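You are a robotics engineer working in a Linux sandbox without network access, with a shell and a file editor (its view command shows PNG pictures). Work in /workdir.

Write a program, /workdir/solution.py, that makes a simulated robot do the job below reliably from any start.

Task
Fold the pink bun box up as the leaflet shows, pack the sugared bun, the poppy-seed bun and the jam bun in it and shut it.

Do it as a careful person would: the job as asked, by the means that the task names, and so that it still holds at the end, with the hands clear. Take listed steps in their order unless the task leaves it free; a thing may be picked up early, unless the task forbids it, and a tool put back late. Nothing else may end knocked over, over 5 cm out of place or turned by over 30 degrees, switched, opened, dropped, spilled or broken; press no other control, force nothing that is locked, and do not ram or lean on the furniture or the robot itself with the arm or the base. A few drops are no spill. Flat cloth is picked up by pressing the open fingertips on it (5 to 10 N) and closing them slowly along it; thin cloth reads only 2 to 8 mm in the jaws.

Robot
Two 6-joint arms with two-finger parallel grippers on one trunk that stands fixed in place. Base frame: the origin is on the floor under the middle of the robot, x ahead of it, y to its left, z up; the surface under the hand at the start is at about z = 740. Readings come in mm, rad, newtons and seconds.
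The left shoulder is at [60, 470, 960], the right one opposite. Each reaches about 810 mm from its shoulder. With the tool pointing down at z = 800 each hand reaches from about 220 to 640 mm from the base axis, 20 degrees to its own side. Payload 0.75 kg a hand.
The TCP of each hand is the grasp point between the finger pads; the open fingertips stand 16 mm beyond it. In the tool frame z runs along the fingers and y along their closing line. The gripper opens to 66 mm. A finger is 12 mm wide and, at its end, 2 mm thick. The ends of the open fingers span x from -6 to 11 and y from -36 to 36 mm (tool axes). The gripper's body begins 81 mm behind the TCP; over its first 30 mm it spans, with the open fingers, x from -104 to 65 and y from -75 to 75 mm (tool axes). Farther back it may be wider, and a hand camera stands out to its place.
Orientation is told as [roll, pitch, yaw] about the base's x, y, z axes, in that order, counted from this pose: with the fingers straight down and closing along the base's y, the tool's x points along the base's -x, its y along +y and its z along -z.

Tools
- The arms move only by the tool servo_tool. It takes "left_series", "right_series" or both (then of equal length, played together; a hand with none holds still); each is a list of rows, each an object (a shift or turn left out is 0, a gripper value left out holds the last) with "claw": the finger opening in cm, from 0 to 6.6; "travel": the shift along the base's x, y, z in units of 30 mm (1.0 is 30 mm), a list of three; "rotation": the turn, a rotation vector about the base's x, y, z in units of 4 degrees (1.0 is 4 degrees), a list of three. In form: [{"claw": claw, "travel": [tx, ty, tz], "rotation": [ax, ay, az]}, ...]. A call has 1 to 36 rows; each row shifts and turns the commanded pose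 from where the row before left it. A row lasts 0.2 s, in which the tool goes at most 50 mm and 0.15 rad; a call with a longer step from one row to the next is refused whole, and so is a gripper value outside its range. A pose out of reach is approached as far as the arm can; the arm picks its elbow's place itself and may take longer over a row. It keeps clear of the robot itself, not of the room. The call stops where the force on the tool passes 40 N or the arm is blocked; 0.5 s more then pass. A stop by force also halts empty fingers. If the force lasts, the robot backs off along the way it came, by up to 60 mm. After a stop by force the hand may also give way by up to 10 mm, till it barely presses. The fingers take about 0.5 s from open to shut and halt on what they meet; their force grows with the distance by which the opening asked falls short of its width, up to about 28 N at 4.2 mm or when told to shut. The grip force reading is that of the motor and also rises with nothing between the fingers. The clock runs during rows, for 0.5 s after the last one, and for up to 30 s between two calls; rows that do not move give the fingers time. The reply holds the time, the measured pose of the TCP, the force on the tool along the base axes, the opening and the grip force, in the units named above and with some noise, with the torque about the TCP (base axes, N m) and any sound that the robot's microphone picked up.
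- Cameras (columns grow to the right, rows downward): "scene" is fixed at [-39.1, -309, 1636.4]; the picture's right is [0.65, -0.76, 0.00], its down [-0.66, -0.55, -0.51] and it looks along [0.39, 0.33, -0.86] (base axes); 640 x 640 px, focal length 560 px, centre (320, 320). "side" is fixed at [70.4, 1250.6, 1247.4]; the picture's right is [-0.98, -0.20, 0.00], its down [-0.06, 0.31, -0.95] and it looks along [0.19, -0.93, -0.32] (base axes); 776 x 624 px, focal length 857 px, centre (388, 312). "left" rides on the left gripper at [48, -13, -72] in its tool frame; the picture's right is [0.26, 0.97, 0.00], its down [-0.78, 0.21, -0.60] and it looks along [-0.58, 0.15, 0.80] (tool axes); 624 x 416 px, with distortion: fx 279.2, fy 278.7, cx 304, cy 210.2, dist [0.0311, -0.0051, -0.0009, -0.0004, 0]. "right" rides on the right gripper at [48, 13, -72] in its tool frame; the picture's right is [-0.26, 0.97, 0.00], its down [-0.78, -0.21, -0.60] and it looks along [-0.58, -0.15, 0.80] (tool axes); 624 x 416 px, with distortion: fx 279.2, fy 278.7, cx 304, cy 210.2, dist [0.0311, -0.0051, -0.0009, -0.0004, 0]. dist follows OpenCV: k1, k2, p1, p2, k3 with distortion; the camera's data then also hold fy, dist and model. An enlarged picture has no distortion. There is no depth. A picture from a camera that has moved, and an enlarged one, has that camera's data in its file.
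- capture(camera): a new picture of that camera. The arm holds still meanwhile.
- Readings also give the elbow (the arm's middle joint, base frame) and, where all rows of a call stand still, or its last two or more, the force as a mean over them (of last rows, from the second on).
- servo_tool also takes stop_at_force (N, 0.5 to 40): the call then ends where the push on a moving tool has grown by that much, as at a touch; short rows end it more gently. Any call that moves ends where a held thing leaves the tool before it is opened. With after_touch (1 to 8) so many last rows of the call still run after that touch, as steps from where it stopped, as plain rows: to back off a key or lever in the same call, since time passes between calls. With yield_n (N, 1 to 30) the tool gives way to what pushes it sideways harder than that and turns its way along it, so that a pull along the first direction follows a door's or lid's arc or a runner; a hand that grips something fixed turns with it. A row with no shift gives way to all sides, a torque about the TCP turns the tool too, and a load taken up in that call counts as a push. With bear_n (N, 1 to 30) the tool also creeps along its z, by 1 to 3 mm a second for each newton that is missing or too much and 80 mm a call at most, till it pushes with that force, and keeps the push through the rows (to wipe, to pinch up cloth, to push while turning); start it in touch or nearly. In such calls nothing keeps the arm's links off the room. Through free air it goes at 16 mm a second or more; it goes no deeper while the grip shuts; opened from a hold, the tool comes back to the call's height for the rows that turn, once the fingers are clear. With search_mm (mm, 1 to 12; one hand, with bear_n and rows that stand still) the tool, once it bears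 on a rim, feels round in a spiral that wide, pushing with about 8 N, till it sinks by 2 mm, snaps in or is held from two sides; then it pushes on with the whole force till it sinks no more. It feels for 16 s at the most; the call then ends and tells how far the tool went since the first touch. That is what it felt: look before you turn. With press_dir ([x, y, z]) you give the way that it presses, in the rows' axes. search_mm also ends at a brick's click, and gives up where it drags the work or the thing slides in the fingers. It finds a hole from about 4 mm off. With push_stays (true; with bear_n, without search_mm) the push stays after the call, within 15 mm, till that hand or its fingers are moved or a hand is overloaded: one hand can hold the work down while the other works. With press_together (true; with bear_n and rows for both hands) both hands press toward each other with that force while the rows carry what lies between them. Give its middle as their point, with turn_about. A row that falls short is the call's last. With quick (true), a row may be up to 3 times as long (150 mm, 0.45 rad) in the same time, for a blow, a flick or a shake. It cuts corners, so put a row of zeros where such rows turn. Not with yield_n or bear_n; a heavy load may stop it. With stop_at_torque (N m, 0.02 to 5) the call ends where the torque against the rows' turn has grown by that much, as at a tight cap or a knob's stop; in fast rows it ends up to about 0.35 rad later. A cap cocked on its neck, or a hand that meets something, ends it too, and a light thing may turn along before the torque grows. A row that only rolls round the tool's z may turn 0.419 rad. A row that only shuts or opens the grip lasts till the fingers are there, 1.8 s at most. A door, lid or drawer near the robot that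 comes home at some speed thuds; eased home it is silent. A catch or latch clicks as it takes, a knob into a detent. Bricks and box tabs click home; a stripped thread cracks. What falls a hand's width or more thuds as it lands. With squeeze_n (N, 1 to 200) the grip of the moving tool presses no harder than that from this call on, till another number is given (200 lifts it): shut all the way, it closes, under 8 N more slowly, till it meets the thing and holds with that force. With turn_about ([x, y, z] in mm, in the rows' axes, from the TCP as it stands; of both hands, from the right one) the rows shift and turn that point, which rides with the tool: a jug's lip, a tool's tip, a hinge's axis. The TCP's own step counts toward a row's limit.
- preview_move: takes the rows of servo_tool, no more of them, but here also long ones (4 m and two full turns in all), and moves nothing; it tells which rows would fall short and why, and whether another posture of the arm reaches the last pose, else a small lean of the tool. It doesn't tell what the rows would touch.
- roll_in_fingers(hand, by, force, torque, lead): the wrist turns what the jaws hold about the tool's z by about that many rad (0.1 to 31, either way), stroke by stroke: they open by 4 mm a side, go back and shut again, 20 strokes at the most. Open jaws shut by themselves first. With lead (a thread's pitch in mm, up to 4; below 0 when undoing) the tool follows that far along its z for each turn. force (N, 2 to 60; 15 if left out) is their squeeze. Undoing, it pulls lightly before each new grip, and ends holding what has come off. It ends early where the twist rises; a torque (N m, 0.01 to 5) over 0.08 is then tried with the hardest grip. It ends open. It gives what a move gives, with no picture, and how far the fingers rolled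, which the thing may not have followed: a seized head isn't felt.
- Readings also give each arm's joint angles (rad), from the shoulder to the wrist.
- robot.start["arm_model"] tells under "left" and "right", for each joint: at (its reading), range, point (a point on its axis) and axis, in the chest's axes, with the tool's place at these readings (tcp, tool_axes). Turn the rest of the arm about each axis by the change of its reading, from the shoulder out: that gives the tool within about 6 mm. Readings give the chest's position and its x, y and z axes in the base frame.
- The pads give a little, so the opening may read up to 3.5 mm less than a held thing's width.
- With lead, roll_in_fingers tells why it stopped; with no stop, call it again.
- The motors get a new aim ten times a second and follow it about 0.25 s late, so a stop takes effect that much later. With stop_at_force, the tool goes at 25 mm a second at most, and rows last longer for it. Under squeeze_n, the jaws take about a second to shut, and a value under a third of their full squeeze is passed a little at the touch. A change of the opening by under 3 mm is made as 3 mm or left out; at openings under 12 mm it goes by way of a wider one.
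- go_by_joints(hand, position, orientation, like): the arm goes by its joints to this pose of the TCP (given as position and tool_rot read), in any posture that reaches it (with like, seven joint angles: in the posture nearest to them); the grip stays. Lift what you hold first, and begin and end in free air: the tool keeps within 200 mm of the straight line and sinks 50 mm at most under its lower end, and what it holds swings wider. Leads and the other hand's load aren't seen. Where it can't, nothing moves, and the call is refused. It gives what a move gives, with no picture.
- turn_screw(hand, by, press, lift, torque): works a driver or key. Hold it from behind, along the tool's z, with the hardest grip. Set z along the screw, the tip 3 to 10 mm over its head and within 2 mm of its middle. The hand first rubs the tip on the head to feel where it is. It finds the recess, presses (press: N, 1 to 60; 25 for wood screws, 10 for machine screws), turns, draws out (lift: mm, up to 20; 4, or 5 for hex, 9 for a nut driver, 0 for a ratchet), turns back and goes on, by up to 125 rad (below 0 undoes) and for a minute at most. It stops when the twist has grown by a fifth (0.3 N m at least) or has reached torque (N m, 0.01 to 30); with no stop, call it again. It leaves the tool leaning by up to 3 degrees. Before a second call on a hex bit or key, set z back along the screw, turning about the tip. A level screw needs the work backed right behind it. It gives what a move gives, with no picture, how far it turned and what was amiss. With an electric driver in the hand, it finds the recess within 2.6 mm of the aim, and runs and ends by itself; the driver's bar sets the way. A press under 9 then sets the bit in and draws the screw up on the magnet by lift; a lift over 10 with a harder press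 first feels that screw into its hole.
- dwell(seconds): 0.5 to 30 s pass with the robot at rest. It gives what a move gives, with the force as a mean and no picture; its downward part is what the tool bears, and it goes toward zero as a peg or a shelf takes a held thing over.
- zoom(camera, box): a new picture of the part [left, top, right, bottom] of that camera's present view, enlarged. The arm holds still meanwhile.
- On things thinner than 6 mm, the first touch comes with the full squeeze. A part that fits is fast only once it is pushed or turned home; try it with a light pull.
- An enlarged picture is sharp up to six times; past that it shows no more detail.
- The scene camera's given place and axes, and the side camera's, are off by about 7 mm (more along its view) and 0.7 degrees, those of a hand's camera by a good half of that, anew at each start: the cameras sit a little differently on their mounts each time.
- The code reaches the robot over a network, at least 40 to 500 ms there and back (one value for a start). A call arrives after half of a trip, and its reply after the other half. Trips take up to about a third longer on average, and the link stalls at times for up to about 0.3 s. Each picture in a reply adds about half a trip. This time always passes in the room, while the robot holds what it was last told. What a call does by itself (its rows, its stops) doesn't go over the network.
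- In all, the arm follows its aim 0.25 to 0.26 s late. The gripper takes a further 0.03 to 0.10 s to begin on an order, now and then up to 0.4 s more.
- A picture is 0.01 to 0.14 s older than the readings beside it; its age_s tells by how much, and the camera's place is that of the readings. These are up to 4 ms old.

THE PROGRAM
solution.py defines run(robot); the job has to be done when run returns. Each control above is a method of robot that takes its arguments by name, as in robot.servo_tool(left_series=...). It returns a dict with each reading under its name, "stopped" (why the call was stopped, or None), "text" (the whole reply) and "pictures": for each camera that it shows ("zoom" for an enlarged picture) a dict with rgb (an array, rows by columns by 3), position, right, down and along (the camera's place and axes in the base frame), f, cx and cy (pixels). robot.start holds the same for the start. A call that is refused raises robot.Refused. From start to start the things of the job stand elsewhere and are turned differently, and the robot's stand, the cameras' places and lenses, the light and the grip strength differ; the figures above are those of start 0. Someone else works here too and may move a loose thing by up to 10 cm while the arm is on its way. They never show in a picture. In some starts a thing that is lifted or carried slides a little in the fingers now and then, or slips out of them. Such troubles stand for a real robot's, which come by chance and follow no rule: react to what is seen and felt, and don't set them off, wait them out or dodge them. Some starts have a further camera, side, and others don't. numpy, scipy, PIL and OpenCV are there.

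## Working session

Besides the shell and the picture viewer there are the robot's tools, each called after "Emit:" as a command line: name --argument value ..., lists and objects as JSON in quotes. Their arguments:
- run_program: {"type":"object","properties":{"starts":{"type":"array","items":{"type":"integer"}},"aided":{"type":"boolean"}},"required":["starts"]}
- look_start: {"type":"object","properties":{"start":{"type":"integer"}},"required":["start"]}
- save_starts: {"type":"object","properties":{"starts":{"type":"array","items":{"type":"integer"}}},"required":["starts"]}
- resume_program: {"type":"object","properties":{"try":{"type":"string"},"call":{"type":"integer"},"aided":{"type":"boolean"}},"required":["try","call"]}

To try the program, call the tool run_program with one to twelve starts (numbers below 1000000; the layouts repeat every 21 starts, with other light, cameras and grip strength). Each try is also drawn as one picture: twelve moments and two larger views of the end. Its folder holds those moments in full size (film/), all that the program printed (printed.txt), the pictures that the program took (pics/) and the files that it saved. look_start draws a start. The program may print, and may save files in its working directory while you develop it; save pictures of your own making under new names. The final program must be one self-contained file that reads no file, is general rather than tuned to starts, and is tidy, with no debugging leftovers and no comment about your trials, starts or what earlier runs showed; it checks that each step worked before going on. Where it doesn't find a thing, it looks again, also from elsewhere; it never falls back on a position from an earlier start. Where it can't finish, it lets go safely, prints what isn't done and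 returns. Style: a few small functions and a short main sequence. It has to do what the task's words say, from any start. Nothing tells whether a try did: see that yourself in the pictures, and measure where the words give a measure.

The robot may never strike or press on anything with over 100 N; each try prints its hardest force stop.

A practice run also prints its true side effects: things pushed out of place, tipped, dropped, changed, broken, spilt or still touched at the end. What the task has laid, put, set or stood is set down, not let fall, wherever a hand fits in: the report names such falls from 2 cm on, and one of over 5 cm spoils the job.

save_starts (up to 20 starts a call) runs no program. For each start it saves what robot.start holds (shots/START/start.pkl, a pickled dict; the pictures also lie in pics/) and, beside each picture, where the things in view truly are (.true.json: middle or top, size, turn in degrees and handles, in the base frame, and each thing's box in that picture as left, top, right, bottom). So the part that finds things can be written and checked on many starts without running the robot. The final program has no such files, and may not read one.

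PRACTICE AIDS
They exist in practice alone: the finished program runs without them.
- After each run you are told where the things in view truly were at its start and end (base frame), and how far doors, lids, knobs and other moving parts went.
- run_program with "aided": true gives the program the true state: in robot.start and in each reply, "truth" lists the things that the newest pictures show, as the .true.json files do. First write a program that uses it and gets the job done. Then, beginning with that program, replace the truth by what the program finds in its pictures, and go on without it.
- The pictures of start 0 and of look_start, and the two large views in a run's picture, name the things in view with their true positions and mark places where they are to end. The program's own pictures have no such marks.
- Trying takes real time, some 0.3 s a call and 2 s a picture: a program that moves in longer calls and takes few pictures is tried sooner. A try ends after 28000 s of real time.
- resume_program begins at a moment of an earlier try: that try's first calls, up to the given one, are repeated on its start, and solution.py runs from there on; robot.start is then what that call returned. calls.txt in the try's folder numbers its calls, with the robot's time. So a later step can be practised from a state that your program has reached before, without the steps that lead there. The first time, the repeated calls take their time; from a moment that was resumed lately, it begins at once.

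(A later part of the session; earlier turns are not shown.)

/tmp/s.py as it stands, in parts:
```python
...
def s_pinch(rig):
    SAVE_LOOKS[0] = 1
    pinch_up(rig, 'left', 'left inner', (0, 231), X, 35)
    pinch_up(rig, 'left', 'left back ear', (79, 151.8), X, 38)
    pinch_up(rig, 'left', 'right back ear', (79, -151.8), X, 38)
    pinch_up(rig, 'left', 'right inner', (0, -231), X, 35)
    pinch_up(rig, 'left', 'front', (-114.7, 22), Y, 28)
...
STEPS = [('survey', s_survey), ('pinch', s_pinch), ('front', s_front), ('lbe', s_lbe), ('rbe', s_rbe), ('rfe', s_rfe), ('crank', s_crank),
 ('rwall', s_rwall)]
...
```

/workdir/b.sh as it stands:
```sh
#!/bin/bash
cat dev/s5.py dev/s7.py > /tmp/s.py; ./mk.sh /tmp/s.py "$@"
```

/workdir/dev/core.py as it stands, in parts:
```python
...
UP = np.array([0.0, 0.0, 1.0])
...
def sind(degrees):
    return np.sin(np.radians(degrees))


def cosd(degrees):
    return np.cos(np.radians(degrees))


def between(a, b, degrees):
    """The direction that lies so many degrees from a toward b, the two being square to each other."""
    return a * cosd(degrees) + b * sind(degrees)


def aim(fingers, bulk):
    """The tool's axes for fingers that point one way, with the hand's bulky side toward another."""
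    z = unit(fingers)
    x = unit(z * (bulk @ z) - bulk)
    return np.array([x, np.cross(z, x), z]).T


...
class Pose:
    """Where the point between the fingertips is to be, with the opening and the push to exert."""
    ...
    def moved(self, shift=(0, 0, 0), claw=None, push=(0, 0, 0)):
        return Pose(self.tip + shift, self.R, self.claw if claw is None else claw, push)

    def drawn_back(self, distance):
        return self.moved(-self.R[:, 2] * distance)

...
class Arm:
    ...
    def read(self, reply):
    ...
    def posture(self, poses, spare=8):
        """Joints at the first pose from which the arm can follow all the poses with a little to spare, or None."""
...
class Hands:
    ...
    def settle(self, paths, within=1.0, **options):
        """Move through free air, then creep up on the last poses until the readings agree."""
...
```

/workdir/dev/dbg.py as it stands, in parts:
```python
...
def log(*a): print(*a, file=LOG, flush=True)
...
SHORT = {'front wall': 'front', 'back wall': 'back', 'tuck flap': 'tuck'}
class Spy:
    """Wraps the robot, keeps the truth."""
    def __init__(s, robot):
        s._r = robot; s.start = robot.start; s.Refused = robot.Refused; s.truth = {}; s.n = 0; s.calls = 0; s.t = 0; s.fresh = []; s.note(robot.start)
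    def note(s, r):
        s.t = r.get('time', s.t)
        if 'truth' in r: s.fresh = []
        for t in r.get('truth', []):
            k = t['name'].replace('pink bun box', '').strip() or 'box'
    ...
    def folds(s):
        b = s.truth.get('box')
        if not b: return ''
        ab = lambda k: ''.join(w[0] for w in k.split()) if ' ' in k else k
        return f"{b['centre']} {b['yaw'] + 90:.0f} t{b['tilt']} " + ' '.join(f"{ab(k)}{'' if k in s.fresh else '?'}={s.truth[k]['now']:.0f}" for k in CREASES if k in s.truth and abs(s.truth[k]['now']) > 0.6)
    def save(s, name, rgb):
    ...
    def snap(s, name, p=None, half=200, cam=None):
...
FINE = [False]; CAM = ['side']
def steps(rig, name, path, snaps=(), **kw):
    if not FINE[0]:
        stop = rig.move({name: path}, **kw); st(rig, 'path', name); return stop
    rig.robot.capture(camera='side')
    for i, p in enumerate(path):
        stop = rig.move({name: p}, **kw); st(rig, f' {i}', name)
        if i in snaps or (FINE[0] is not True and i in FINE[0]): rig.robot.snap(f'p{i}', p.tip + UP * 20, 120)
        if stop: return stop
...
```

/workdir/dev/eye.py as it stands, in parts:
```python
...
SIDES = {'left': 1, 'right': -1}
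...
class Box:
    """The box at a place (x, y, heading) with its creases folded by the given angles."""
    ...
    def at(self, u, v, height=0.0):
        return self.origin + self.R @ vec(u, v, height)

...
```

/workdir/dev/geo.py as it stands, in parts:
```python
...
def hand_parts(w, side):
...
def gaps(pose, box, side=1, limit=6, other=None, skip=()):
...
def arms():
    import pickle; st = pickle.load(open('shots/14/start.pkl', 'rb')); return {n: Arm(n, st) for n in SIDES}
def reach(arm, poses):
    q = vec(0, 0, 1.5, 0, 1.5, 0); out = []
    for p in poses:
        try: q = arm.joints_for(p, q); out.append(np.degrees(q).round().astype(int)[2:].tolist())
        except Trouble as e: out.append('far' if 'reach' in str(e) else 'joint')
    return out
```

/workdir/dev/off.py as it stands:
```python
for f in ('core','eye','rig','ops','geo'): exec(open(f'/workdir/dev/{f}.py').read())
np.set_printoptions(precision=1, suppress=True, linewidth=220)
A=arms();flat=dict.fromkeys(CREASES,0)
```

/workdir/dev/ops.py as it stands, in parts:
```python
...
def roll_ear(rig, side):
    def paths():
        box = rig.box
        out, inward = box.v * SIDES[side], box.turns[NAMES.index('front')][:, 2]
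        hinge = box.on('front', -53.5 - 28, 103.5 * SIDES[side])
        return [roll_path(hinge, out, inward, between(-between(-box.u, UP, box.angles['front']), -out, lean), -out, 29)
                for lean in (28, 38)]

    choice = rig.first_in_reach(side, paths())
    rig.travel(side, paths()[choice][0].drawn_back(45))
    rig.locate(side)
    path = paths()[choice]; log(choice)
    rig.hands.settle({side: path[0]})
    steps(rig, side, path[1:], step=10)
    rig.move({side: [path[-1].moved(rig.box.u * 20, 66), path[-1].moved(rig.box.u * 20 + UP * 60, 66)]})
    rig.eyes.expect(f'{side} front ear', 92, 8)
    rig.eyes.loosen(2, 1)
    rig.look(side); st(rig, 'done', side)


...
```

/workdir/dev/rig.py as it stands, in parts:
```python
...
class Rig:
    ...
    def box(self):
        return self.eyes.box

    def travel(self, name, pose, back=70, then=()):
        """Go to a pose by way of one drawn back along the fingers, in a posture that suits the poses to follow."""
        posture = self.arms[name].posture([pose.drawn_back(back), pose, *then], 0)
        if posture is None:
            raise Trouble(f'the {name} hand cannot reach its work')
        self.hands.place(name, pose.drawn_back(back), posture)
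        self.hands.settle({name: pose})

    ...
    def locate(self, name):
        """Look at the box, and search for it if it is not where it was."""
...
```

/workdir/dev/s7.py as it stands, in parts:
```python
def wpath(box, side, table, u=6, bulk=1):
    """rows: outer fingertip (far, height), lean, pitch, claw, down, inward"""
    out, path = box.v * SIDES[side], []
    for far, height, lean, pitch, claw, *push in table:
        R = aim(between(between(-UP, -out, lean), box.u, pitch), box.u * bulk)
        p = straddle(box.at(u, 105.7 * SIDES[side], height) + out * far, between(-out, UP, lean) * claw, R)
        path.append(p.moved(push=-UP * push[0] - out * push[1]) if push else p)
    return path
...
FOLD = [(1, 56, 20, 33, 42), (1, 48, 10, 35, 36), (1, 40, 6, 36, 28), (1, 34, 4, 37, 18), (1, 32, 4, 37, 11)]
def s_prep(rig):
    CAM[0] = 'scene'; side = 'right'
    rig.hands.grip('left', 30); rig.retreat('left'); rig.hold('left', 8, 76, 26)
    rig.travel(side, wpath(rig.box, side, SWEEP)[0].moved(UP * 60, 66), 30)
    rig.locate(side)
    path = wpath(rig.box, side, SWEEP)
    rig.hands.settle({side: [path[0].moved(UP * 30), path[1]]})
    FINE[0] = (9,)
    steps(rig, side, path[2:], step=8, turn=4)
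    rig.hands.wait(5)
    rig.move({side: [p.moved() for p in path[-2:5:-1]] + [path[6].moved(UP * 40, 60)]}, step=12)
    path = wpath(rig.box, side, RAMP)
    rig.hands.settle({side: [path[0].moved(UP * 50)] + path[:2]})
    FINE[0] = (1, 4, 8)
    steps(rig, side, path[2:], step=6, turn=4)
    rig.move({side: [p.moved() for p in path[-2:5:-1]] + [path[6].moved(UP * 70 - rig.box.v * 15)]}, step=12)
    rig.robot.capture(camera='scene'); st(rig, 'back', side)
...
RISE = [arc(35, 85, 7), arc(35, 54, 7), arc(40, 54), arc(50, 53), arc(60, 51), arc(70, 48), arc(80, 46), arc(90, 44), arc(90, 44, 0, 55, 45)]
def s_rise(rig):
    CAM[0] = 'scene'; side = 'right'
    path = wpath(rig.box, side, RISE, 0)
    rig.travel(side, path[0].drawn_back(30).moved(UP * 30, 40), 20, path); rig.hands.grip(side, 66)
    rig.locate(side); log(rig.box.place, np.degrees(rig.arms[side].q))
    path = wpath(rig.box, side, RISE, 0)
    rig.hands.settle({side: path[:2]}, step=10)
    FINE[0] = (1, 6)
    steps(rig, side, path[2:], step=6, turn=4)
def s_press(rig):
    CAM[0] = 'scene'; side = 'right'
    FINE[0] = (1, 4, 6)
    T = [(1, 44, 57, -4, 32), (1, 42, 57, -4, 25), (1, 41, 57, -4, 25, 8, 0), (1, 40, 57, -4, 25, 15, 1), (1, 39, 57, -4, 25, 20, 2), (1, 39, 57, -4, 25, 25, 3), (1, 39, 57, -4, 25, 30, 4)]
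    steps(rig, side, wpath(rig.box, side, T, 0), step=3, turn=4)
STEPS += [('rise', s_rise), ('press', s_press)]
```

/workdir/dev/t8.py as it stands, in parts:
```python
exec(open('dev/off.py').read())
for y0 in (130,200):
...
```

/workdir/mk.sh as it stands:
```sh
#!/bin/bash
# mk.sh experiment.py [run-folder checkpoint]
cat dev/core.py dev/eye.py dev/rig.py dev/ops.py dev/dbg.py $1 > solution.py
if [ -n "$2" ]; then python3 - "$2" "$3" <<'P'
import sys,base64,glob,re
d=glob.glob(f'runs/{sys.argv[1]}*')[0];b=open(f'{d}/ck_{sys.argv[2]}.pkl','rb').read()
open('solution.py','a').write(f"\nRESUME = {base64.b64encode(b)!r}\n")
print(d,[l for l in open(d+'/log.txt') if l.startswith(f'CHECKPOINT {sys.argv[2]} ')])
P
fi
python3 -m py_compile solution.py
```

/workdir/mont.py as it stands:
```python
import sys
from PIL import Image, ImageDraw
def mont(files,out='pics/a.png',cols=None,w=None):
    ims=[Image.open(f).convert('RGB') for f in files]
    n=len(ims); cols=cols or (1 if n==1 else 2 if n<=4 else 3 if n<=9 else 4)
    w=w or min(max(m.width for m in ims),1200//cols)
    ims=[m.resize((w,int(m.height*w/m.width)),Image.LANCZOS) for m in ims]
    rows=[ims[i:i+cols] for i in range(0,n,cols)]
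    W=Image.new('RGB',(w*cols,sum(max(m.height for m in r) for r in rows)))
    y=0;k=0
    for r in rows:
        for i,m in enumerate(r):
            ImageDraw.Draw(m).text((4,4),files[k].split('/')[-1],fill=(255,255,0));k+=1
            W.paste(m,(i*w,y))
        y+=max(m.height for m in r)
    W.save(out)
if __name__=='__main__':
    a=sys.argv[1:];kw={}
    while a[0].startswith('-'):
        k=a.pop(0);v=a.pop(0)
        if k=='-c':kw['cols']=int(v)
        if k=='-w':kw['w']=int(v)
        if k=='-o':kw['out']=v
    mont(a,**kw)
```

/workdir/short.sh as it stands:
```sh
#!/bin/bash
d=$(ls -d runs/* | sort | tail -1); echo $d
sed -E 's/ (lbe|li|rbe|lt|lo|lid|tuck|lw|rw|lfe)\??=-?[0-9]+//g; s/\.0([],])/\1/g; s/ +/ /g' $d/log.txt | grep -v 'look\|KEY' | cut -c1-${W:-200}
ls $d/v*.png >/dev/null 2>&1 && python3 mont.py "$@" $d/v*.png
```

```bash
cd /workdir; python3 - <<'E'
s=open('dev/s7.py').read()
a=s.index('def s_press'); b=s.index('STEPS += ')
s=s[:a]+'''def lead(far, h, lean, claw, *push): return (far + claw * cosd(lean), h - claw * sind(lean), lean, -4, claw, *push)
def s_press(rig):
    CAM[0] = 'scene'; side = 'right'
    FINE[0] = (2, 6, 9)
    T = [(2, 44, 68, -4, 45), lead(-7, 70, 68, 24), lead(-7, 66, 68, 24, 4, 0), lead(-7, 65, 68, 24, 10, 0), lead(-8, 65, 68, 30, 12, 1), lead(-8, 65, 68, 36, 14, 3), lead(-9, 64, 68, 36, 18, 5),
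         lead(-10, 63, 68, 36, 22, 6), lead(-11, 62, 68, 36, 26, 7), lead(-11, 61, 68, 36, 30, 7)]
    steps(rig, side, wpath(rig.box, side, T, 0), step=3, turn=4)
'''+s[b:]
open('dev/s7.py','w').write(s)
E
cat > /tmp/a.py <<'E'
exec(open('dev/off.py').read())
src=open('dev/s7.py').read(); exec(src[:src.index('def s_prep')]); exec(src[src.index('def lead'):src.index('def s_press')])
side='right'
base={**flat,'front':84,'back':85,side+' front ear':88,side+' back ear':90}
def B(o,t,i): return Box((359,197,-4),{**base,side+' outer':o,side+' top':t,side+' inner':i})
for row,t in (((2, 44, 68, -4, 45),9),(lead(-7, 66, 68, 24),12),(lead(-11, 61, 68, 36),90)): p=wpath(B(0,0,0),side,[row],0)[0]; print(np.array(row),gaps(p,B(90,t,92),-1,20),reach(A[side],[p]))
E
python3 /tmp/a.py; ./b.sh 054 rise
```

```text
[ 2 44 68 -4 45] {'f+/rw': 17, 'f+/ri': 15, 'f-/rbe': 4, 'f-/rfe': 4, 'f-/ro': 1, 'f-/rt': 18} [[87, 115, 40, -47]]
[ 2.  43.7 68.  -4.  24. ] {'f+/rw': 18, 'f+/rbe': 12, 'f+/rfe': 13, 'f+/ro': 5, 'f+/rt': 0, 'f+/ri': -1, 'f-/rbe': 4, 'f-/rfe': 4, 'f-/ro': 0, 'f-/rt': 18, 'rail/table': 14} [[87, 116, 41, -49]]
[ 2.5 27.6 68.  -4.  36. ] {'f+/rw': 16, 'f+/rbe': 10, 'f+/rfe': 11, 'f+/ro': 2, 'f+/rt': 0, 'f+/ri': 0, 'f-/rbe': 3, 'f-/rfe': 2, 'f-/ro': 1, 'f-/ri': 4, 'rail/table': 3} [[86, 117, 41, -50]]
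runs/054_start10 ['CHECKPOINT rise 328\n']
```

```bash
cd /workdir; sed -i 's/68, 36/66, 32/g; s/68, 30/66, 28/; s/68, 24/66, 23/g; s/44, 68/44, 66/' dev/s7.py; ./b.sh 054 rise
```

```text
runs/054_start10 ['CHECKPOINT rise 328\n']
```

Emit:
resume_program --try "054_start10" --call 328 --aided true

```text
start 10: the program ran to its end; ended at 551 s after 18 calls; force stops 0; side effects: bb box left back ear is still touched; bb box right inner is still touched; picture: runs/055_start10/film.png
truly, at the start (base frame, mm): pink bun box middle [320.0, 189.0, 741.0], turned -112.0 degrees; sugared bun middle [425.0, -267.0, 762.0], turned -126.0 degrees; pink bun box inside top [324.0, 188.0, 742.0], turned -112.0 degrees; poppy-seed bun middle [357.0, -216.0, 762.0], turned -57.0 degrees; jam bun middle [289.0, -165.0, 762.0], turned 14.0 degrees; bun platter middle [357.0, -216.0, 745.0], turned 54.0 degrees; pink bun box right inner wall middle [244.0, 1.0, 741.0], turned to 0.0 degrees (shut 90.0, open 0.0); pink bun box right outer wall middle [269.0, 62.0, 741.0], turned to -0.0 degrees (shut 90.0, open 0.0); pink bun box right front ear middle [196.0, 102.0, 741.0], turned to -0.0 degrees (shut 90.0, open 0.0); pink bun box right wall top middle [256.0, 31.0, 741.0], turned to 0.0 degrees (shut 90.0, open 0.0); pink bun box right back ear middle [349.0, 40.0, 741.0], turned to 0.0 degrees (shut 90.0, open 0.0); pink bun box front wall middle [242.0, 221.0, 741.0], turned to 0.0 degrees (shut 90.0, open 0.0); pink bun box right lid wing middle [432.0, 14.0, 741.0], turned to 0.0 degrees (shut 90.0, open 0.0); pink bun box back wall middle [399.0, 157.0, 741.0], turned to -0.0 degrees (shut 90.0, open 0.0); pink bun box lid middle [476.0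, 126.0, 741.0], turned to -0.0 degrees (shut 90.0, open 0.0); pink bun box left front ear middle [291.0, 338.0, 741.0], turned to -0.0 degrees (shut 90.0, open 0.0)
truly, at the end (base frame, mm): pink bun box middle [350.0, 203.0, 741.0], turned -99.0 degrees; sugared bun middle [425.0, -267.0, 762.0], turned -126.0 degrees; pink bun box inside top [353.0, 202.0, 742.0], turned -99.0 degrees; poppy-seed bun middle [357.0, -216.0, 762.0], turned -57.0 degrees; jam bun middle [289.0, -165.0, 762.0], turned 14.0 degrees; pink bun box right wall top middle [333.0, 97.0, 805.0], turned to 22.3 degrees (shut 90.0, open 0.0); pink bun box right outer wall middle [333.0, 97.0, 772.0], turned to 87.9 degrees (shut 90.0, open 0.0); pink bun box right inner wall middle [336.0, 118.0, 785.0], turned to 118.0 degrees (shut 90.0, open 0.0); pink bun box left back ear middle [397.0, 299.0, 772.0], turned to 93.3 degrees (shut 90.0, open 0.0); pink bun box right back ear middle [366.0, 96.0, 772.0], turned to 89.2 degrees (shut 90.0, open 0.0); pink bun box left outer wall middle [371.0, 338.0, 741.0], turned to 0.7 degrees (shut 90.0, open 0.0); pink bun box right front ear middle [301.0, 106.0, 773.0], turned to 89.1 degrees (shut 90.0, open 0.0); pink bun box left front ear middle [313.0, 337.0, 770.0], turned to -0.3 degrees (shut 90.0, open 0.0); pink bun box left wall top middle [376.0, 371.0, 742.0], turned to 0.4 degrees (shut 90.0, open 0.0); pink bun box right lid wing middle [393.0, 74.0, 856.0], turned to 0.2 degrees (shut 90.0, open 0.0); pink bun box left inner wall middle [380.0, 402.0, 751.0], turned to 15.7 degrees (shut 90.0, open 0.0)
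truly, parts that move: pink bun box right inner wall turns from 90 (shut) to 0 (open) degrees: 0 at the start, 0 to 119 on the way, 118 at the end; pink bun box right outer wall turns from 90 (shut) to 0 (open) degrees: -0 at the start, -0 to 89.7 on the way, 87.9 at the end; pink bun box right front ear turns from 90 (shut) to 0 (open) degrees: -0 at the start, -0 to 89.5 on the way, 89.1 at the end; pink bun box right wall top turns from 90 (shut) to 0 (open) degrees: 0 at the start, 0 to 22.3 on the way, 22.3 at the end; pink bun box right back ear turns from 90 (shut) to 0 (open) degrees: 0 at the start, 0 to 97.6 on the way, 89.2 at the end; pink bun box front wall turns from 90 (shut) to 0 (open) degrees: 0 at the start, 0 to 83.8 on the way, 83.8 at the end; pink bun box right lid wing turns from 90 (shut) to 0 (open) degrees: 0 at the start, 0 to 0.2 on the way, 0.2 at the end; pink bun box back wall turns from 90 (shut) to 0 (open) degrees: -0 at the start, -0 to 85.2 on the way, 85.2 at the end
```

```bash
cd /workdir; ./short.sh
```

```text
runs/055_start10
== press
 0 t=535 r tip[ -1.9 -100.9 59.9] off[-1.9 -2.4 -4.6] F[-1.7 -2.3 -0.7] w45.4 | [350, 203, 742] -9 t1 front?=84 back?=85 rfe=88 ro=82 rt=9 ri=93
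 1 t=537 r tip[ -2.1 -105. 56.7] off[-2.1 -1.6 -2.8] F[-1.1 -1.5 -0.5] w23.2 | [349, 203, 741] -9 t0 front?=84 back?=85 rfe=89 ro=85 rt=9 ri=96
 2 t=538 r tip[ -0.7 -103.2 53.2] off[-0.7 0.2 -2.3] F[0.7 0.2 2.9] w24.4 | [350, 203, 741] -9 t0 front?=84 back?=85 rfe=89 ro=87 rt=11 ri=108
 3 t=540 r tip[ -0.4 -102.2 52.7] off[-0.4 1.2 -1.8] F[1.3 1.6 7.3] w25.2 | [350, 203, 741] -9 t0 front?=84 back?=85 rfe=89 ro=88 rt=13 ri=112
 4 t=542 r tip[ -0.8 -103. 49.4] off[-0.8 0.4 -2.8] F[-0.9 -3. 11.3] w30.0 | [350, 203, 741] -9 t0 front?=84 back?=85 rfe=89 ro=86 rt=12 ri=110
 5 t=543 r tip[ -0.7 -103.9 46.9] off[-0.7 0.3 -3.4] F[-0.8 -1.5 10.1] w33.6 | [350, 203, 741] -9 t0 front?=84 back?=85 rfe=89 ro=84 rt=11 ri=109
 6 t=544 r tip[ -0.7 -101.2 46.2] off[-0.7 2. -3.1] F[ 1.1 0.1 12.7] w34.2 | [350, 203, 741] -9 t0 front?=84 back?=85 rfe=89 ro=87 rt=12 ri=110
 7 t=546 r tip[ -0.7 -102.1 46. ] off[-0.7 0.1 -2.4] F[ 1.9 -0.1 16.4] w34.6 | [350, 203, 741] -9 t0 front?=84 back?=85 rfe=89 ro=86 rt=14 ri=110
 8 t=548 r tip[ -0.9 -99.6 43.9] off[-0.9 1.7 -3.5] F[ 2.1 1.1 19. ] w35.8 | [350, 203, 741] -9 t0 front?=84 back?=85 rfe=89 ro=88 rt=21 ri=119
 9 t=549 r tip[ -0.9 -100. 43.6] off[-0.9 1.2 -2.8] F[ 1.3 -1.1 22.3] w36.4 | [350, 203, 741] -9 t0 front?=84 back?=85 rfe=89 ro=88 rt=21 ri=118
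TRUE [350, 203, 741] -9 t0 front?=84 back?=85 rfe=89 ro=88 rt=22 ri=118
CHECKPOINT press 346
```

```bash
cd /workdir; python3 - <<'E'
s=open('dev/s7.py').read()
s=s[:s.index('def arc')]+'''def wall_pose(box, side, finger, u, far, height, lean, roll, yaw=0, down=0, inward=0):
    """finger +1: the upper finger's lower corner is placed, -1: the lower finger's upper corner"""
    out = box.v * SIDES[side]
    ahead, along = between(-out, box.u, yaw), between(box.u, out, yaw)
    above = between(ahead, UP, lean)
    bulk = between(along, above, roll)
    corner = between(above, -along, roll) * 33 - bulk * 4.9 * min(roll / 20, 1)
    point = box.at(u, 105.7 * SIDES[side], height) + out * far
    return Pose(point - corner * finger, aim(between(-UP, ahead, lean), bulk), 66, -UP * down - out * inward)
def arc(angle, r, gap=0): return r * cosd(angle) + (1 + gap) * sind(angle), 0.9 + r * sind(angle) - (1 + gap) * cosd(angle)
RISE = [(35, 85, 7, 57, 0), (35, 55, 7, 57, 0), (40, 55, 0, 57, 5), (50, 53, 0, 57, 18), (60, 51, 0, 60, 30), (70, 48, 0, 64, 40), (80, 46, 0, 67, 48), (90, 45, 0, 70, 53)]
def rise_path(box, side): return [wall_pose(box, side, -1, 18, *arc(a, r, g), lean, roll) for a, r, g, lean, roll in RISE]
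PRESS = [(-38, -8, 68, 70, 58, 0, 0, 0), (-38, -8, 66, 70, 60, 1, 6, 0), (-38, -8, 66, 70, 60, 8, 12, 1), (-38, -10, 65, 70, 60, 11, 17, 4), (-38, -12, 64, 70, 60, 12, 22, 6), (-38, -13, 62, 70, 60, 12, 26, 6), (-38, -13, 61, 70, 60, 12, 28, 6)]
def press_path(box, side): return [wall_pose(box, side, 1, *row) for row in PRESS]
def s_rise(rig):
    CAM[0] = 'scene'; side = 'right'
    path = rise_path(rig.box, side)
    rig.travel(side, path[0].drawn_back(30).moved(UP * 30), 20, path + press_path(rig.box, side))
    rig.locate(side); log(rig.box.place, np.degrees(rig.arms[side].q))
    path = rise_path(rig.box, side)
    rig.hands.settle({side: path[:2]}, step=10)
    FINE[0] = (5,)
    steps(rig, side, path[2:], step=6, turn=4)
def s_press(rig):
    CAM[0] = 'scene'; side = 'right'
    FINE[0] = (1, 4, 6)
    steps(rig, side, press_path(rig.box, side), step=3, turn=4)
STEPS += [('rise', s_rise), ('press', s_press)]
'''
open('dev/s7.py','w').write(s)
E
cat > /tmp/a.py <<'E'
exec(open('dev/off.py').read())
src=open('dev/s7.py').read(); exec(src[src.index('def wall_pose'):src.index('def s_rise')])
for side,y in (('right',197),('right',125),('left',197),('left',125)):
  base={**flat,'front':84,'back':85,side+' front ear':88,side+' back ear':90}
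  def B(o,t,i): return Box((359,y,-4),{**base,side+' outer':o,side+' top':t,side+' inner':i})
  P=rise_path(B(0,0,0),side)+press_path(B(0,0,0),side); q=A[side].posture([P[0].drawn_back(40)]+P,0); print(side,y,q is not None,reach(A[side],P)[1::3])
  if y==197 and side=='right':
    for p,o,t in zip(P,[r[0] for r in RISE]+[90]*7,[9]*10+[12,20,50,90,90]): print(o,t,gaps(p,B(o,t,92),-1,8),min((h@p.R.T+p.tip)[:,2].min() for h in hand_parts(66,-1).values()).round()-740)
E
python3 /tmp/a.py; ./b.sh 051 crank
```

```text
right 197 True [[92, 104, 31, -38], [92, 111, 31, -72], [92, 129, 40, -112], [96, 146, 38, -129], [96, 155, 37, -135]]
35 9 {} 41.0
35 9 {'f+/ri': 0, 'f-/ro': 6, 'f-/rt': 8} 24.0
40 9 {'f+/ri': 5, 'f-/ro': 0, 'f-/rt': 1, 'f-/ri': 2} 33.0
50 9 {'f-/ro': 0, 'f-/rt': 2, 'f-/ri': 3} 37.0
60 9 {'f-/ro': 0, 'f-/rt': 3, 'f-/ri': 5} 39.0
70 9 {'f-/ro': 1, 'f-/rt': 5, 'f-/ri': 7} 37.0
80 9 {'f+/ri': 8, 'f-/rbe': 7, 'f-/ro': 1, 'f-/rt': 8} 34.0
90 9 {'f+/rt': 6, 'f+/ri': 6, 'f-/rbe': 2, 'f-/ro': 1} 30.0
90 9 {'f+/rfe': 5, 'f+/ro': 4, 'f+/rt': 0, 'f+/ri': 0, 'f-/rbe': 2, 'f-/ro': 1} 29.0
90 9 {'f+/rfe': 3, 'f+/ro': 3, 'f+/rt': -1, 'f+/ri': -1, 'f-/rbe': 2, 'f-/ro': 1} 29.0
90 12 {'f+/rfe': 3, 'f+/ro': 2, 'f+/rt': -2, 'f+/ri': -2, 'f-/rbe': 7, 'f-/ro': 6} 29.0
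90 20 {'f+/rfe': 3, 'f+/ro': 2, 'f+/rt': -2, 'f+/ri': -2, 'f-/rbe': 8, 'f-/ro': 6} 28.0
90 50 {'f+/rfe': 3, 'f+/ro': 1, 'f+/rt': -1, 'f+/ri': -1, 'f-/rbe': 8, 'f-/ro': 6} 27.0
90 90 {'f+/rfe': 1, 'f+/ro': 0, 'f+/rt': 0, 'f+/ri': 0, 'f-/rbe': 7, 'f-/ro': 5} 25.0
90 90 {'f+/rfe': 1, 'f+/ro': -1, 'f+/rt': -1, 'f+/ri': -1, 'f-/rbe': 7, 'f-/ro': 5} 24.0
right 125 True [[106, 108, 37, -49], [107, 115, 38, -83], [107, 129, 48, -119], [111, 143, 47, -134], [111, 152, 47, -138]]
left 197 True [[121, 65, 65, -61], [126, 69, 66, -94], [127, 75, 73, -126], [131, 83, 71, -138], [134, 89, 70, -141]]
left 125 True [[121, 75, 60, -60], [126, 80, 61, -92], [126, 88, 70, -125], [131, 97, 68, -137], [134, 104, 68, -141]]
runs/051_start10 ['CHECKPOINT crank 301\n']
```

Emit:
resume_program --try "051_start10" --call 301 --aided true

```text
start 10: the program ran to its end; ended at 543 s after 37 calls; force stops 0; side effects: bb box left back ear is still touched; bb box right roll is still touched; bb box right inner is still touched; picture: runs/056_start10/film.png
truly, at the start (base frame, mm): pink bun box middle [320.0, 189.0, 741.0], turned -112.0 degrees; sugared bun middle [425.0, -267.0, 762.0], turned -126.0 degrees; pink bun box inside top [324.0, 188.0, 742.0], turned -112.0 degrees; poppy-seed bun middle [357.0, -216.0, 762.0], turned -57.0 degrees; jam bun middle [289.0, -165.0, 762.0], turned 14.0 degrees; bun platter middle [357.0, -216.0, 745.0], turned 54.0 degrees; pink bun box right inner wall middle [244.0, 1.0, 741.0], turned to 0.0 degrees (shut 90.0, open 0.0); pink bun box right outer wall middle [269.0, 62.0, 741.0], turned to -0.0 degrees (shut 90.0, open 0.0); pink bun box right front ear middle [196.0, 102.0, 741.0], turned to -0.0 degrees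 (shut 90.0, open 0.0); pink bun box right wall top middle [256.0, 31.0, 741.0], turned to 0.0 degrees (shut 90.0, open 0.0); pink bun box right back ear middle [349.0, 40.0, 741.0], turned to 0.0 degrees (shut 90.0, open 0.0); pink bun box front wall middle [242.0, 221.0, 741.0], turned to 0.0 degrees (shut 90.0, open 0.0); pink bun box right lid wing middle [432.0, 14.0, 741.0], turned to 0.0 degrees (shut 90.0, open 0.0); pink bun box back wall middle [399.0, 157.0, 741.0], turned to -0.0 degrees (shut 90.0, open 0.0); pink bun box lid middle [476.0, 126.0, 741.0], turned to -0.0 degrees (shut 90.0, open 0.0); pink bun box left front ear middle [291.0, 338.0, 741.0], turned to -0.0 degrees (shut 90.0, open 0.0)
truly, at the end (base frame, mm): pink bun box middle [359.0, 197.0, 741.0], turned -94.0 degrees; sugared bun middle [425.0, -267.0, 762.0], turned -126.0 degrees; pink bun box inside top [363.0, 197.0, 742.0], turned -94.0 degrees; poppy-seed bun middle [357.0, -216.0, 762.0], turned -57.0 degrees; jam bun middle [289.0, -165.0, 762.0], turned 14.0 degrees; pink bun box right wall top middle [352.0, 96.0, 803.0], turned to 76.2 degrees (shut 90.0, open 0.0); pink bun box right outer wall middle [352.0, 92.0, 772.0], turned to 91.7 degrees (shut 90.0, open 0.0); pink bun box left back ear middle [397.0, 299.0, 772.0], turned to 88.1 degrees (shut 90.0, open 0.0); pink bun box left outer wall middle [367.0, 334.0, 741.0], turned to 0.5 degrees (shut 90.0, open 0.0); pink bun box right front ear middle [318.0, 101.0, 773.0], turned to 102.6 degrees (shut 90.0, open 0.0); pink bun box right inner wall middle [354.0, 126.0, 793.0], turned to 32.5 degrees (shut 90.0, open 0.0); pink bun box right back ear middle [386.0, 99.0, 772.0], turned to 107.3 degrees (shut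 90.0, open 0.0); pink bun box left front ear middle [309.0, 327.0, 770.0], turned to -0.3 degrees (shut 90.0, open 0.0); pink bun box left wall top middle [369.0, 367.0, 742.0], turned to 0.4 degrees (shut 90.0, open 0.0); pink bun box right lid wing middle [414.0, 73.0, 856.0], turned to 0.2 degrees (shut 90.0, open 0.0); pink bun box left inner wall middle [371.0, 398.0, 750.0], turned to 15.7 degrees (shut 90.0, open 0.0)
truly, parts that move: pink bun box right inner wall turns from 90 (shut) to 0 (open) degrees: 0 at the start, 0 to 112.7 on the way, 32.5 at the end; pink bun box right outer wall turns from 90 (shut) to 0 (open) degrees: -0 at the start, -0 to 91.8 on the way, 91.7 at the end; pink bun box right front ear turns from 90 (shut) to 0 (open) degrees: -0 at the start, -0 to 104.5 on the way, 102.6 at the end; pink bun box right wall top turns from 90 (shut) to 0 (open) degrees: 0 at the start, 0 to 76.2 on the way, 76.2 at the end; pink bun box right back ear turns from 90 (shut) to 0 (open) degrees: 0 at the start, 0 to 108.7 on the way, 107.3 at the end; pink bun box front wall turns from 90 (shut) to 0 (open) degrees: 0 at the start, 0 to 83.8 on the way, 83.8 at the end; pink bun box right lid wing turns from 90 (shut) to 0 (open) degrees: 0 at the start, 0 to 0.2 on the way, 0.2 at the end; pink bun box back wall turns from 90 (shut) to 0 (open) degrees: -0 at the start, -0 to 84.7 on the way, 84.7 at the end
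```

```bash
cd /workdir; ./short.sh
```

```text
runs/056_start10
== rise
[358.9 197.7 -3.8] [ 44.8 31.2 103.3 96.6 34.3 -30.6]
 0 t=518 r tip[ 15.5 -130.9 64. ] off[ 1.6 -0.3 1.1] F[0. 0. 0.7] w63.6 | [358, 197, 741] -4 t0 front?=84 back?=85 rfe=88 ro=43 rt=9 ri=93
 1 t=520 r tip[ 4.6 -124.8 66. ] off[ 1. -0.6 0. ] F[ 0.1 -1.1 0.6] w63.6 | [358, 197, 741] -4 t0 front?=84 back?=85 rfe=88 ro=51 rt=9 ri=93
 2 t=522 r tip[ -1.6 -120.7 64.2] off[ 1.1 -1.7 -3. ] F[-0.3 0.3 -0.7] w63.6 | [358, 197, 741] -4 t0 front?=84 back?=85 rfe=88 ro=59 rt=9 ri=93
 3 t=524 r tip[ -6.4 -115.9 62.5] off[ 0.5 -2.5 -3.1] F[ 0.6 -0.1 -1.1] w63.6 | [358, 196, 741] -4 t0 front?=84 back?=85 rfe=88 ro=68 rt=9 ri=93
 4 t=525 r tip[ -8.3 -108.5 61. ] off[ 1.5 -1.1 -2. ] F[-0.1 0.3 -1. ] w63.6 | [358, 196, 742] -4 t0 front?=84 back?=85 rfe=88 ro=80 rt=9 ri=93
 5 t=527 r tip[ -9. -102.1 61.2] off[ 2.3 -0.8 0.3] F[-0.7 -1.2 0.3] w63.6 | [358, 197, 742] -4 t0 front?=84 back?=85 rfe=90 ro=90 rt=9 ri=93
TRUE [358, 197, 742] -4 t0 front?=84 back?=85 rfe=90 ro=90 rt=9 ri=93
CHECKPOINT rise 324
== press
 0 t=531 r tip[ -7.1 -102.6 54.6] off[ 0.3 -0.3 -0.8] F[ 0.1 -2.3 -0.1] w64.0 | [359, 197, 741] -4 t0 front?=84 back?=85 rfe=96 ro=91 rt=9 ri=100
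 1 t=533 r tip[ -6.1 -102.5 55.4] off[ 1. -0.1 0.9] F[0.4 1.1 5.1] w64.0 | [359, 197, 741] -3 t0 front?=84 back?=85 rfe=94 ro=91 rt=12 ri=100
 2 t=534 r tip[ -6.2 -106.8 54.7] off[ 1.6 -0.6 0.2] F[-0.2 -1.8 12.3] w64.4 | [359, 197, 741] -3 t0 front?=84 back?=85 rfe=90 ro=90 rt=14 ri=113
 3 t=536 r tip[ -6.4 -106.8 54. ] off[ 1.9 -1.1 0.5] F[ 0.5 -4.7 16.8] w64.8 | [359, 197, 741] -3 t0 front?=84 back?=85 rfe=98 ro=91 rt=22 ri=110
 4 t=537 r tip[ -6.4 -103.5 51.4] off[ 2.1 0.8 -1.1] F[ 3.5 -1.9 16.8] w64.8 | [359, 197, 741] -3 t0 front?=84 back?=85 rfe=104 ro=92 rt=68 ri=44
 5 t=539 r tip[ -6.6 -104. 50.9] off[ 1.9 -0.7 0.4] F[ 3.3 0.7 20.5] w65.0 | [359, 197, 741] -3 t0 front?=84 back?=85 rfe=102 ro=92 rt=71 ri=40
 6 t=540 r tip[ -6.4 -103.8 50.7] off[ 2.1 -0.6 1.2] F[ 1. -4.3 25.2] w65.2 | [359, 197, 741] -4 t0 front?=84 back?=85 rfe=103 ro=92 rt=74 ri=35
TRUE [359, 197, 741] -4 t0 front?=84 back?=85 rfe=103 ro=92 rt=75 ri=34
CHECKPOINT press 338
```

```bash
cd /workdir; cat >> dev/s7.py <<'E'
def s_see(rig):
    p = rig.box.at(-45, -103, 62)
    rig.robot.snap('r', p, 22, 'right'); rig.robot.snap('sc', p, 50, 'scene'); rig.robot.snap('l', p, 60, 'left')
    for k in ('right outer', 'right top', 'right inner', 'right front ear', 'right back ear'):
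        t = rig.robot.truth[k]; log(k, (t['centre'] - rig.box.origin) @ rig.box.R, (t['pivot'] - rig.box.origin) @ rig.box.R, t['now'])
STEPS += [('see', s_see)]
E
./b.sh 056 press
```

```text
runs/056_start10 ['CHECKPOINT press 338\n']
```

Emit:
resume_program --try "056_start10" --call 338 --aided true

```text
start 10: the program ran to its end; ended at 545 s after 8 calls; force stops 0; side effects: bb box left back ear is still touched; bb box right roll is still touched; bb box right inner is still touched; picture: runs/057_start10/film.png
truly, at the start (base frame, mm): pink bun box middle [320.0, 189.0, 741.0], turned -112.0 degrees; sugared bun middle [425.0, -267.0, 762.0], turned -126.0 degrees; pink bun box inside top [324.0, 188.0, 742.0], turned -112.0 degrees; poppy-seed bun middle [357.0, -216.0, 762.0], turned -57.0 degrees; jam bun middle [289.0, -165.0, 762.0], turned 14.0 degrees; bun platter middle [357.0, -216.0, 745.0], turned 54.0 degrees; pink bun box right inner wall middle [244.0, 1.0, 741.0], turned to 0.0 degrees (shut 90.0, open 0.0); pink bun box right outer wall middle [269.0, 62.0, 741.0], turned to -0.0 degrees (shut 90.0, open 0.0); pink bun box right front ear middle [196.0, 102.0, 741.0], turned to -0.0 degrees (shut 90.0, open 0.0); pink bun box right wall top middle [256.0, 31.0, 741.0], turned to 0.0 degrees (shut 90.0, open 0.0); pink bun box right back ear middle [349.0, 40.0, 741.0], turned to 0.0 degrees (shut 90.0, open 0.0); pink bun box front wall middle [242.0, 221.0, 741.0], turned to 0.0 degrees (shut 90.0, open 0.0); pink bun box right lid wing middle [432.0, 14.0, 741.0], turned to 0.0 degrees (shut 90.0, open 0.0); pink bun box back wall middle [399.0, 157.0, 741.0], turned to -0.0 degrees (shut 90.0, open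 0.0); pink bun box lid middle [476.0, 126.0, 741.0], turned to -0.0 degrees (shut 90.0, open 0.0); pink bun box left front ear middle [291.0, 338.0, 741.0], turned to -0.0 degrees (shut 90.0, open 0.0)
truly, at the end (base frame, mm): pink bun box middle [359.0, 197.0, 741.0], turned -94.0 degrees; sugared bun middle [425.0, -267.0, 762.0], turned -126.0 degrees; pink bun box inside top [362.0, 197.0, 742.0], turned -94.0 degrees; poppy-seed bun middle [357.0, -216.0, 762.0], turned -57.0 degrees; jam bun middle [289.0, -165.0, 762.0], turned 14.0 degrees; pink bun box right wall top middle [352.0, 96.0, 803.0], turned to 77.1 degrees (shut 90.0, open 0.0); pink bun box right outer wall middle [352.0, 92.0, 772.0], turned to 91.6 degrees (shut 90.0, open 0.0); pink bun box left back ear middle [397.0, 299.0, 772.0], turned to 88.1 degrees (shut 90.0, open 0.0); pink bun box left outer wall middle [367.0, 334.0, 741.0], turned to 0.5 degrees (shut 90.0, open 0.0); pink bun box right front ear middle [318.0, 101.0, 773.0], turned to 102.1 degrees (shut 90.0, open 0.0); pink bun box right inner wall middle [354.0, 126.0, 793.0], turned to 32.0 degrees (shut 90.0, open 0.0); pink bun box right back ear middle [386.0, 98.0, 772.0], turned to 106.4 degrees (shut 90.0, open 0.0); pink bun box left front ear middle [309.0, 327.0, 770.0], turned to -0.3 degrees (shut 90.0, open 0.0); pink bun box left wall top middle [369.0, 367.0, 742.0], turned to 0.4 degrees (shut 90.0, open 0.0); pink bun box right lid wing middle [414.0, 73.0, 856.0], turned to 0.2 degrees (shut 90.0, open 0.0); pink bun box left inner wall middle [371.0, 398.0, 750.0], turned to 15.7 degrees (shut 90.0, open 0.0)
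truly, parts that move: pink bun box right inner wall turns from 90 (shut) to 0 (open) degrees: 0 at the start, 0 to 112.7 on the way, 32 at the end; pink bun box right outer wall turns from 90 (shut) to 0 (open) degrees: -0 at the start, -0 to 91.8 on the way, 91.6 at the end; pink bun box right front ear turns from 90 (shut) to 0 (open) degrees: -0 at the start, -0 to 104.5 on the way, 102.1 at the end; pink bun box right wall top turns from 90 (shut) to 0 (open) degrees: 0 at the start, 0 to 77.1 on the way, 77.1 at the end; pink bun box right back ear turns from 90 (shut) to 0 (open) degrees: 0 at the start, 0 to 108.7 on the way, 106.4 at the end; pink bun box front wall turns from 90 (shut) to 0 (open) degrees: 0 at the start, 0 to 83.8 on the way, 83.8 at the end; pink bun box right lid wing turns from 90 (shut) to 0 (open) degrees: 0 at the start, 0 to 0.2 on the way, 0.2 at the end; pink bun box back wall turns from 90 (shut) to 0 (open) degrees: -0 at the start, -0 to 84.7 on the way, 84.7 at the end
```

```bash
cd /workdir; ./short.sh
```

```text
runs/057_start10
== see
); rig.robot.snap('sc', p, 50, 'scene'); rig.robot.snap('l', p, 60, 'left')
 ~~~~~~~~~~~~~~^^^^^^^^^^^^^^^^^^^^
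 File "solution.py", line 978, in snap
 s.save(name, s.zoom(camera=cam, box=b)['pictures']['zoom']['rgb'])
 ~~~~~~^^^^^^^^^^^^^^^^^^^
 File "solution.py", line 960, in f
 return s.note(getattr(s._r, k)(**kw))
 ~~~~~~~~~~~~~~~~^^^^^^
 ~~~~~~~~~~~~^^
Refused: 755 is not a number from 0 to 624
```

View /workdir/pics/a.png

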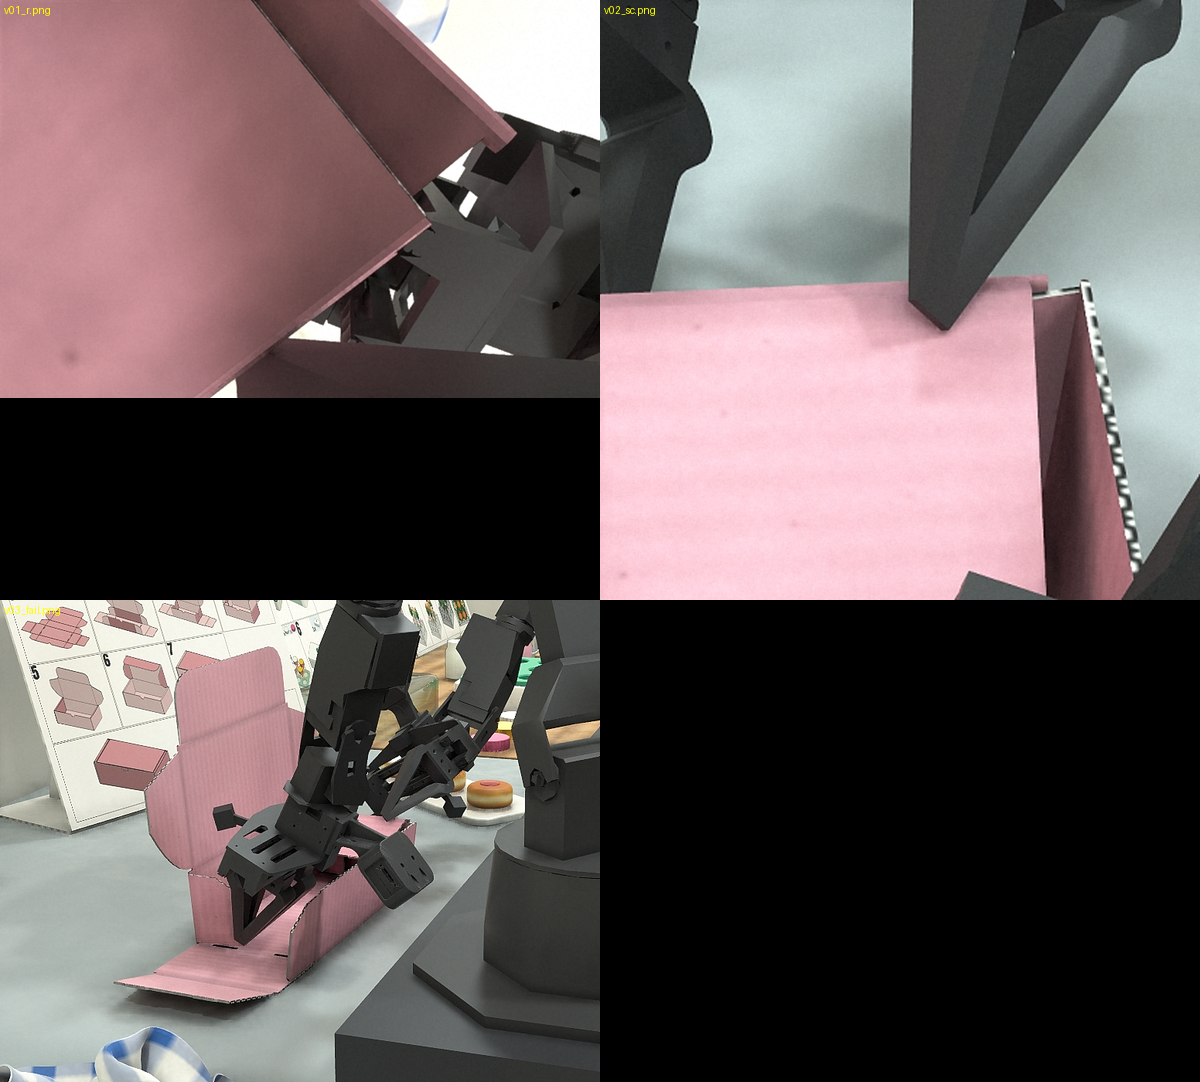

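```bash
cd /workdir; python3 - <<'E'
s=open('dev/s7.py').read()
a=s.index('PRESS ='); b=s.index('def press_path')
s=s[:a]+'''PRESS = [(-38, -7, 68, 70, 58, 2, 0, 0), (-38, -7, 66, 70, 60, 3, 6, 0), (-38, -7, 66, 70, 60, 10, 12, 0), (-38, -7, 65, 70, 60, 12, 20, 0), (-38, -7, 65, 70, 60, 12, 25, 0), (-38, -7, 64, 70, 60, 12, 28, 0),
  (-38, -8, 64, 70, 60, 12, 28, 0), (-38, -9, 64, 70, 60, 12, 28, 0), (-38, -10, 64, 70, 60, 12, 28, 0), (-38, -11, 64, 70, 60, 12, 28, 0), (-38, -11, 62, 70, 60, 12, 28, 0)]
'''+s[b:]
s=s.replace("FINE[0] = (1, 4, 6)","FINE[0] = (10,)").replace("STEPS += [('see', s_see)]","")
open('dev/s7.py','w').write(s)
s=open('dev/dbg.py').read()
s=s.replace("if k in s.truth and abs(s.truth[k]['now']) > 0.6)","if k in s.truth and abs(s.truth[k]['now']) > 0.6 and (not SHOW or any(w in k for w in SHOW)))").replace("class Spy:","SHOW = []\nclass Spy:")
open('dev/dbg.py','w').write(s)
E
echo "SHOW[:] = ['right', 'back']" >> dev/s7.py
sed -i 's/(lbe|li|rbe|lt|lo|lid|tuck|lw|rw|lfe)/(xx)/' short.sh; ./b.sh 056 rise
```

```text
runs/056_start10 ['CHECKPOINT rise 324\n']
```

Emit:
resume_program --try "056_start10" --call 324 --aided true

```text
start 10: the program ran to its end; ended at 547 s after 17 calls; force stops 0; side effects: bb box left back ear is still touched; bb box right roll is still touched; bb box right inner is still touched; picture: runs/058_start10/film.png
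truly, at the start (base frame, mm): pink bun box middle [320.0, 189.0, 741.0], turned -112.0 degrees; sugared bun middle [425.0, -267.0, 762.0], turned -126.0 degrees; pink bun box inside top [324.0, 188.0, 742.0], turned -112.0 degrees; poppy-seed bun middle [357.0, -216.0, 762.0], turned -57.0 degrees; jam bun middle [289.0, -165.0, 762.0], turned 14.0 degrees; bun platter middle [357.0, -216.0, 745.0], turned 54.0 degrees; pink bun box right inner wall middle [244.0, 1.0, 741.0], turned to 0.0 degrees (shut 90.0, open 0.0); pink bun box right outer wall middle [269.0, 62.0, 741.0], turned to -0.0 degrees (shut 90.0, open 0.0); pink bun box right front ear middle [196.0, 102.0, 741.0], turned to -0.0 degrees (shut 90.0, open 0.0); pink bun box right wall top middle [256.0, 31.0, 741.0], turned to 0.0 degrees (shut 90.0, open 0.0); pink bun box right back ear middle [349.0, 40.0, 741.0], turned to 0.0 degrees (shut 90.0, open 0.0); pink bun box front wall middle [242.0, 221.0, 741.0], turned to 0.0 degrees (shut 90.0, open 0.0); pink bun box right lid wing middle [432.0, 14.0, 741.0], turned to 0.0 degrees (shut 90.0, open 0.0); pink bun box back wall middle [399.0, 157.0, 741.0], turned to -0.0 degrees (shut 90.0, open 0.0); pink bun box lid middle [476.0, 126.0, 741.0], turned to -0.0 degrees (shut 90.0, open 0.0); pink bun box left front ear middle [291.0, 338.0, 741.0], turned to -0.0 degrees (shut 90.0, open 0.0)
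truly, at the end (base frame, mm): pink bun box middle [357.0, 197.0, 741.0], turned -94.0 degrees; sugared bun middle [425.0, -267.0, 762.0], turned -126.0 degrees; pink bun box inside top [361.0, 197.0, 742.0], turned -94.0 degrees; poppy-seed bun middle [357.0, -216.0, 762.0], turned -57.0 degrees; jam bun middle [289.0, -165.0, 762.0], turned 14.0 degrees; pink bun box right wall top middle [350.0, 91.0, 803.0], turned to 78.9 degrees (shut 90.0, open 0.0); pink bun box right outer wall middle [350.0, 90.0, 772.0], turned to 87.6 degrees (shut 90.0, open 0.0); pink bun box left back ear middle [397.0, 299.0, 772.0], turned to 88.3 degrees (shut 90.0, open 0.0); pink bun box left outer wall middle [367.0, 334.0, 741.0], turned to 0.5 degrees (shut 90.0, open 0.0); pink bun box right front ear middle [317.0, 96.0, 773.0], turned to 89.1 degrees (shut 90.0, open 0.0); pink bun box right inner wall middle [352.0, 122.0, 794.0], turned to 32.6 degrees (shut 90.0, open 0.0); pink bun box right back ear middle [383.0, 95.0, 772.0], turned to 98.3 degrees (shut 90.0, open 0.0); pink bun box left front ear middle [310.0, 327.0, 770.0], turned to -0.3 degrees (shut 90.0, open 0.0); pink bun box left wall top middle [369.0, 367.0, 742.0], turned to 0.4 degrees (shut 90.0, open 0.0); pink bun box right lid wing middle [411.0, 72.0, 856.0], turned to 0.2 degrees (shut 90.0, open 0.0); pink bun box left inner wall middle [371.0, 398.0, 750.0], turned to 15.7 degrees (shut 90.0, open 0.0)
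truly, parts that move: pink bun box right inner wall turns from 90 (shut) to 0 (open) degrees: 0 at the start, 0 to 111.3 on the way, 32.6 at the end; pink bun box right outer wall turns from 90 (shut) to 0 (open) degrees: -0 at the start, -0 to 90.4 on the way, 87.6 at the end; pink bun box right front ear turns from 90 (shut) to 0 (open) degrees: -0 at the start, -0 to 90.4 on the way, 89.1 at the end; pink bun box right wall top turns from 90 (shut) to 0 (open) degrees: 0 at the start, 0 to 78.9 on the way, 78.9 at the end; pink bun box right back ear turns from 90 (shut) to 0 (open) degrees: 0 at the start, 0 to 99.7 on the way, 98.3 at the end; pink bun box front wall turns from 90 (shut) to 0 (open) degrees: 0 at the start, 0 to 83.8 on the way, 83.8 at the end; pink bun box right lid wing turns from 90 (shut) to 0 (open) degrees: 0 at the start, 0 to 0.2 on the way, 0.2 at the end; pink bun box back wall turns from 90 (shut) to 0 (open) degrees: -0 at the start, -0 to 84.7 on the way, 84.7 at the end
```

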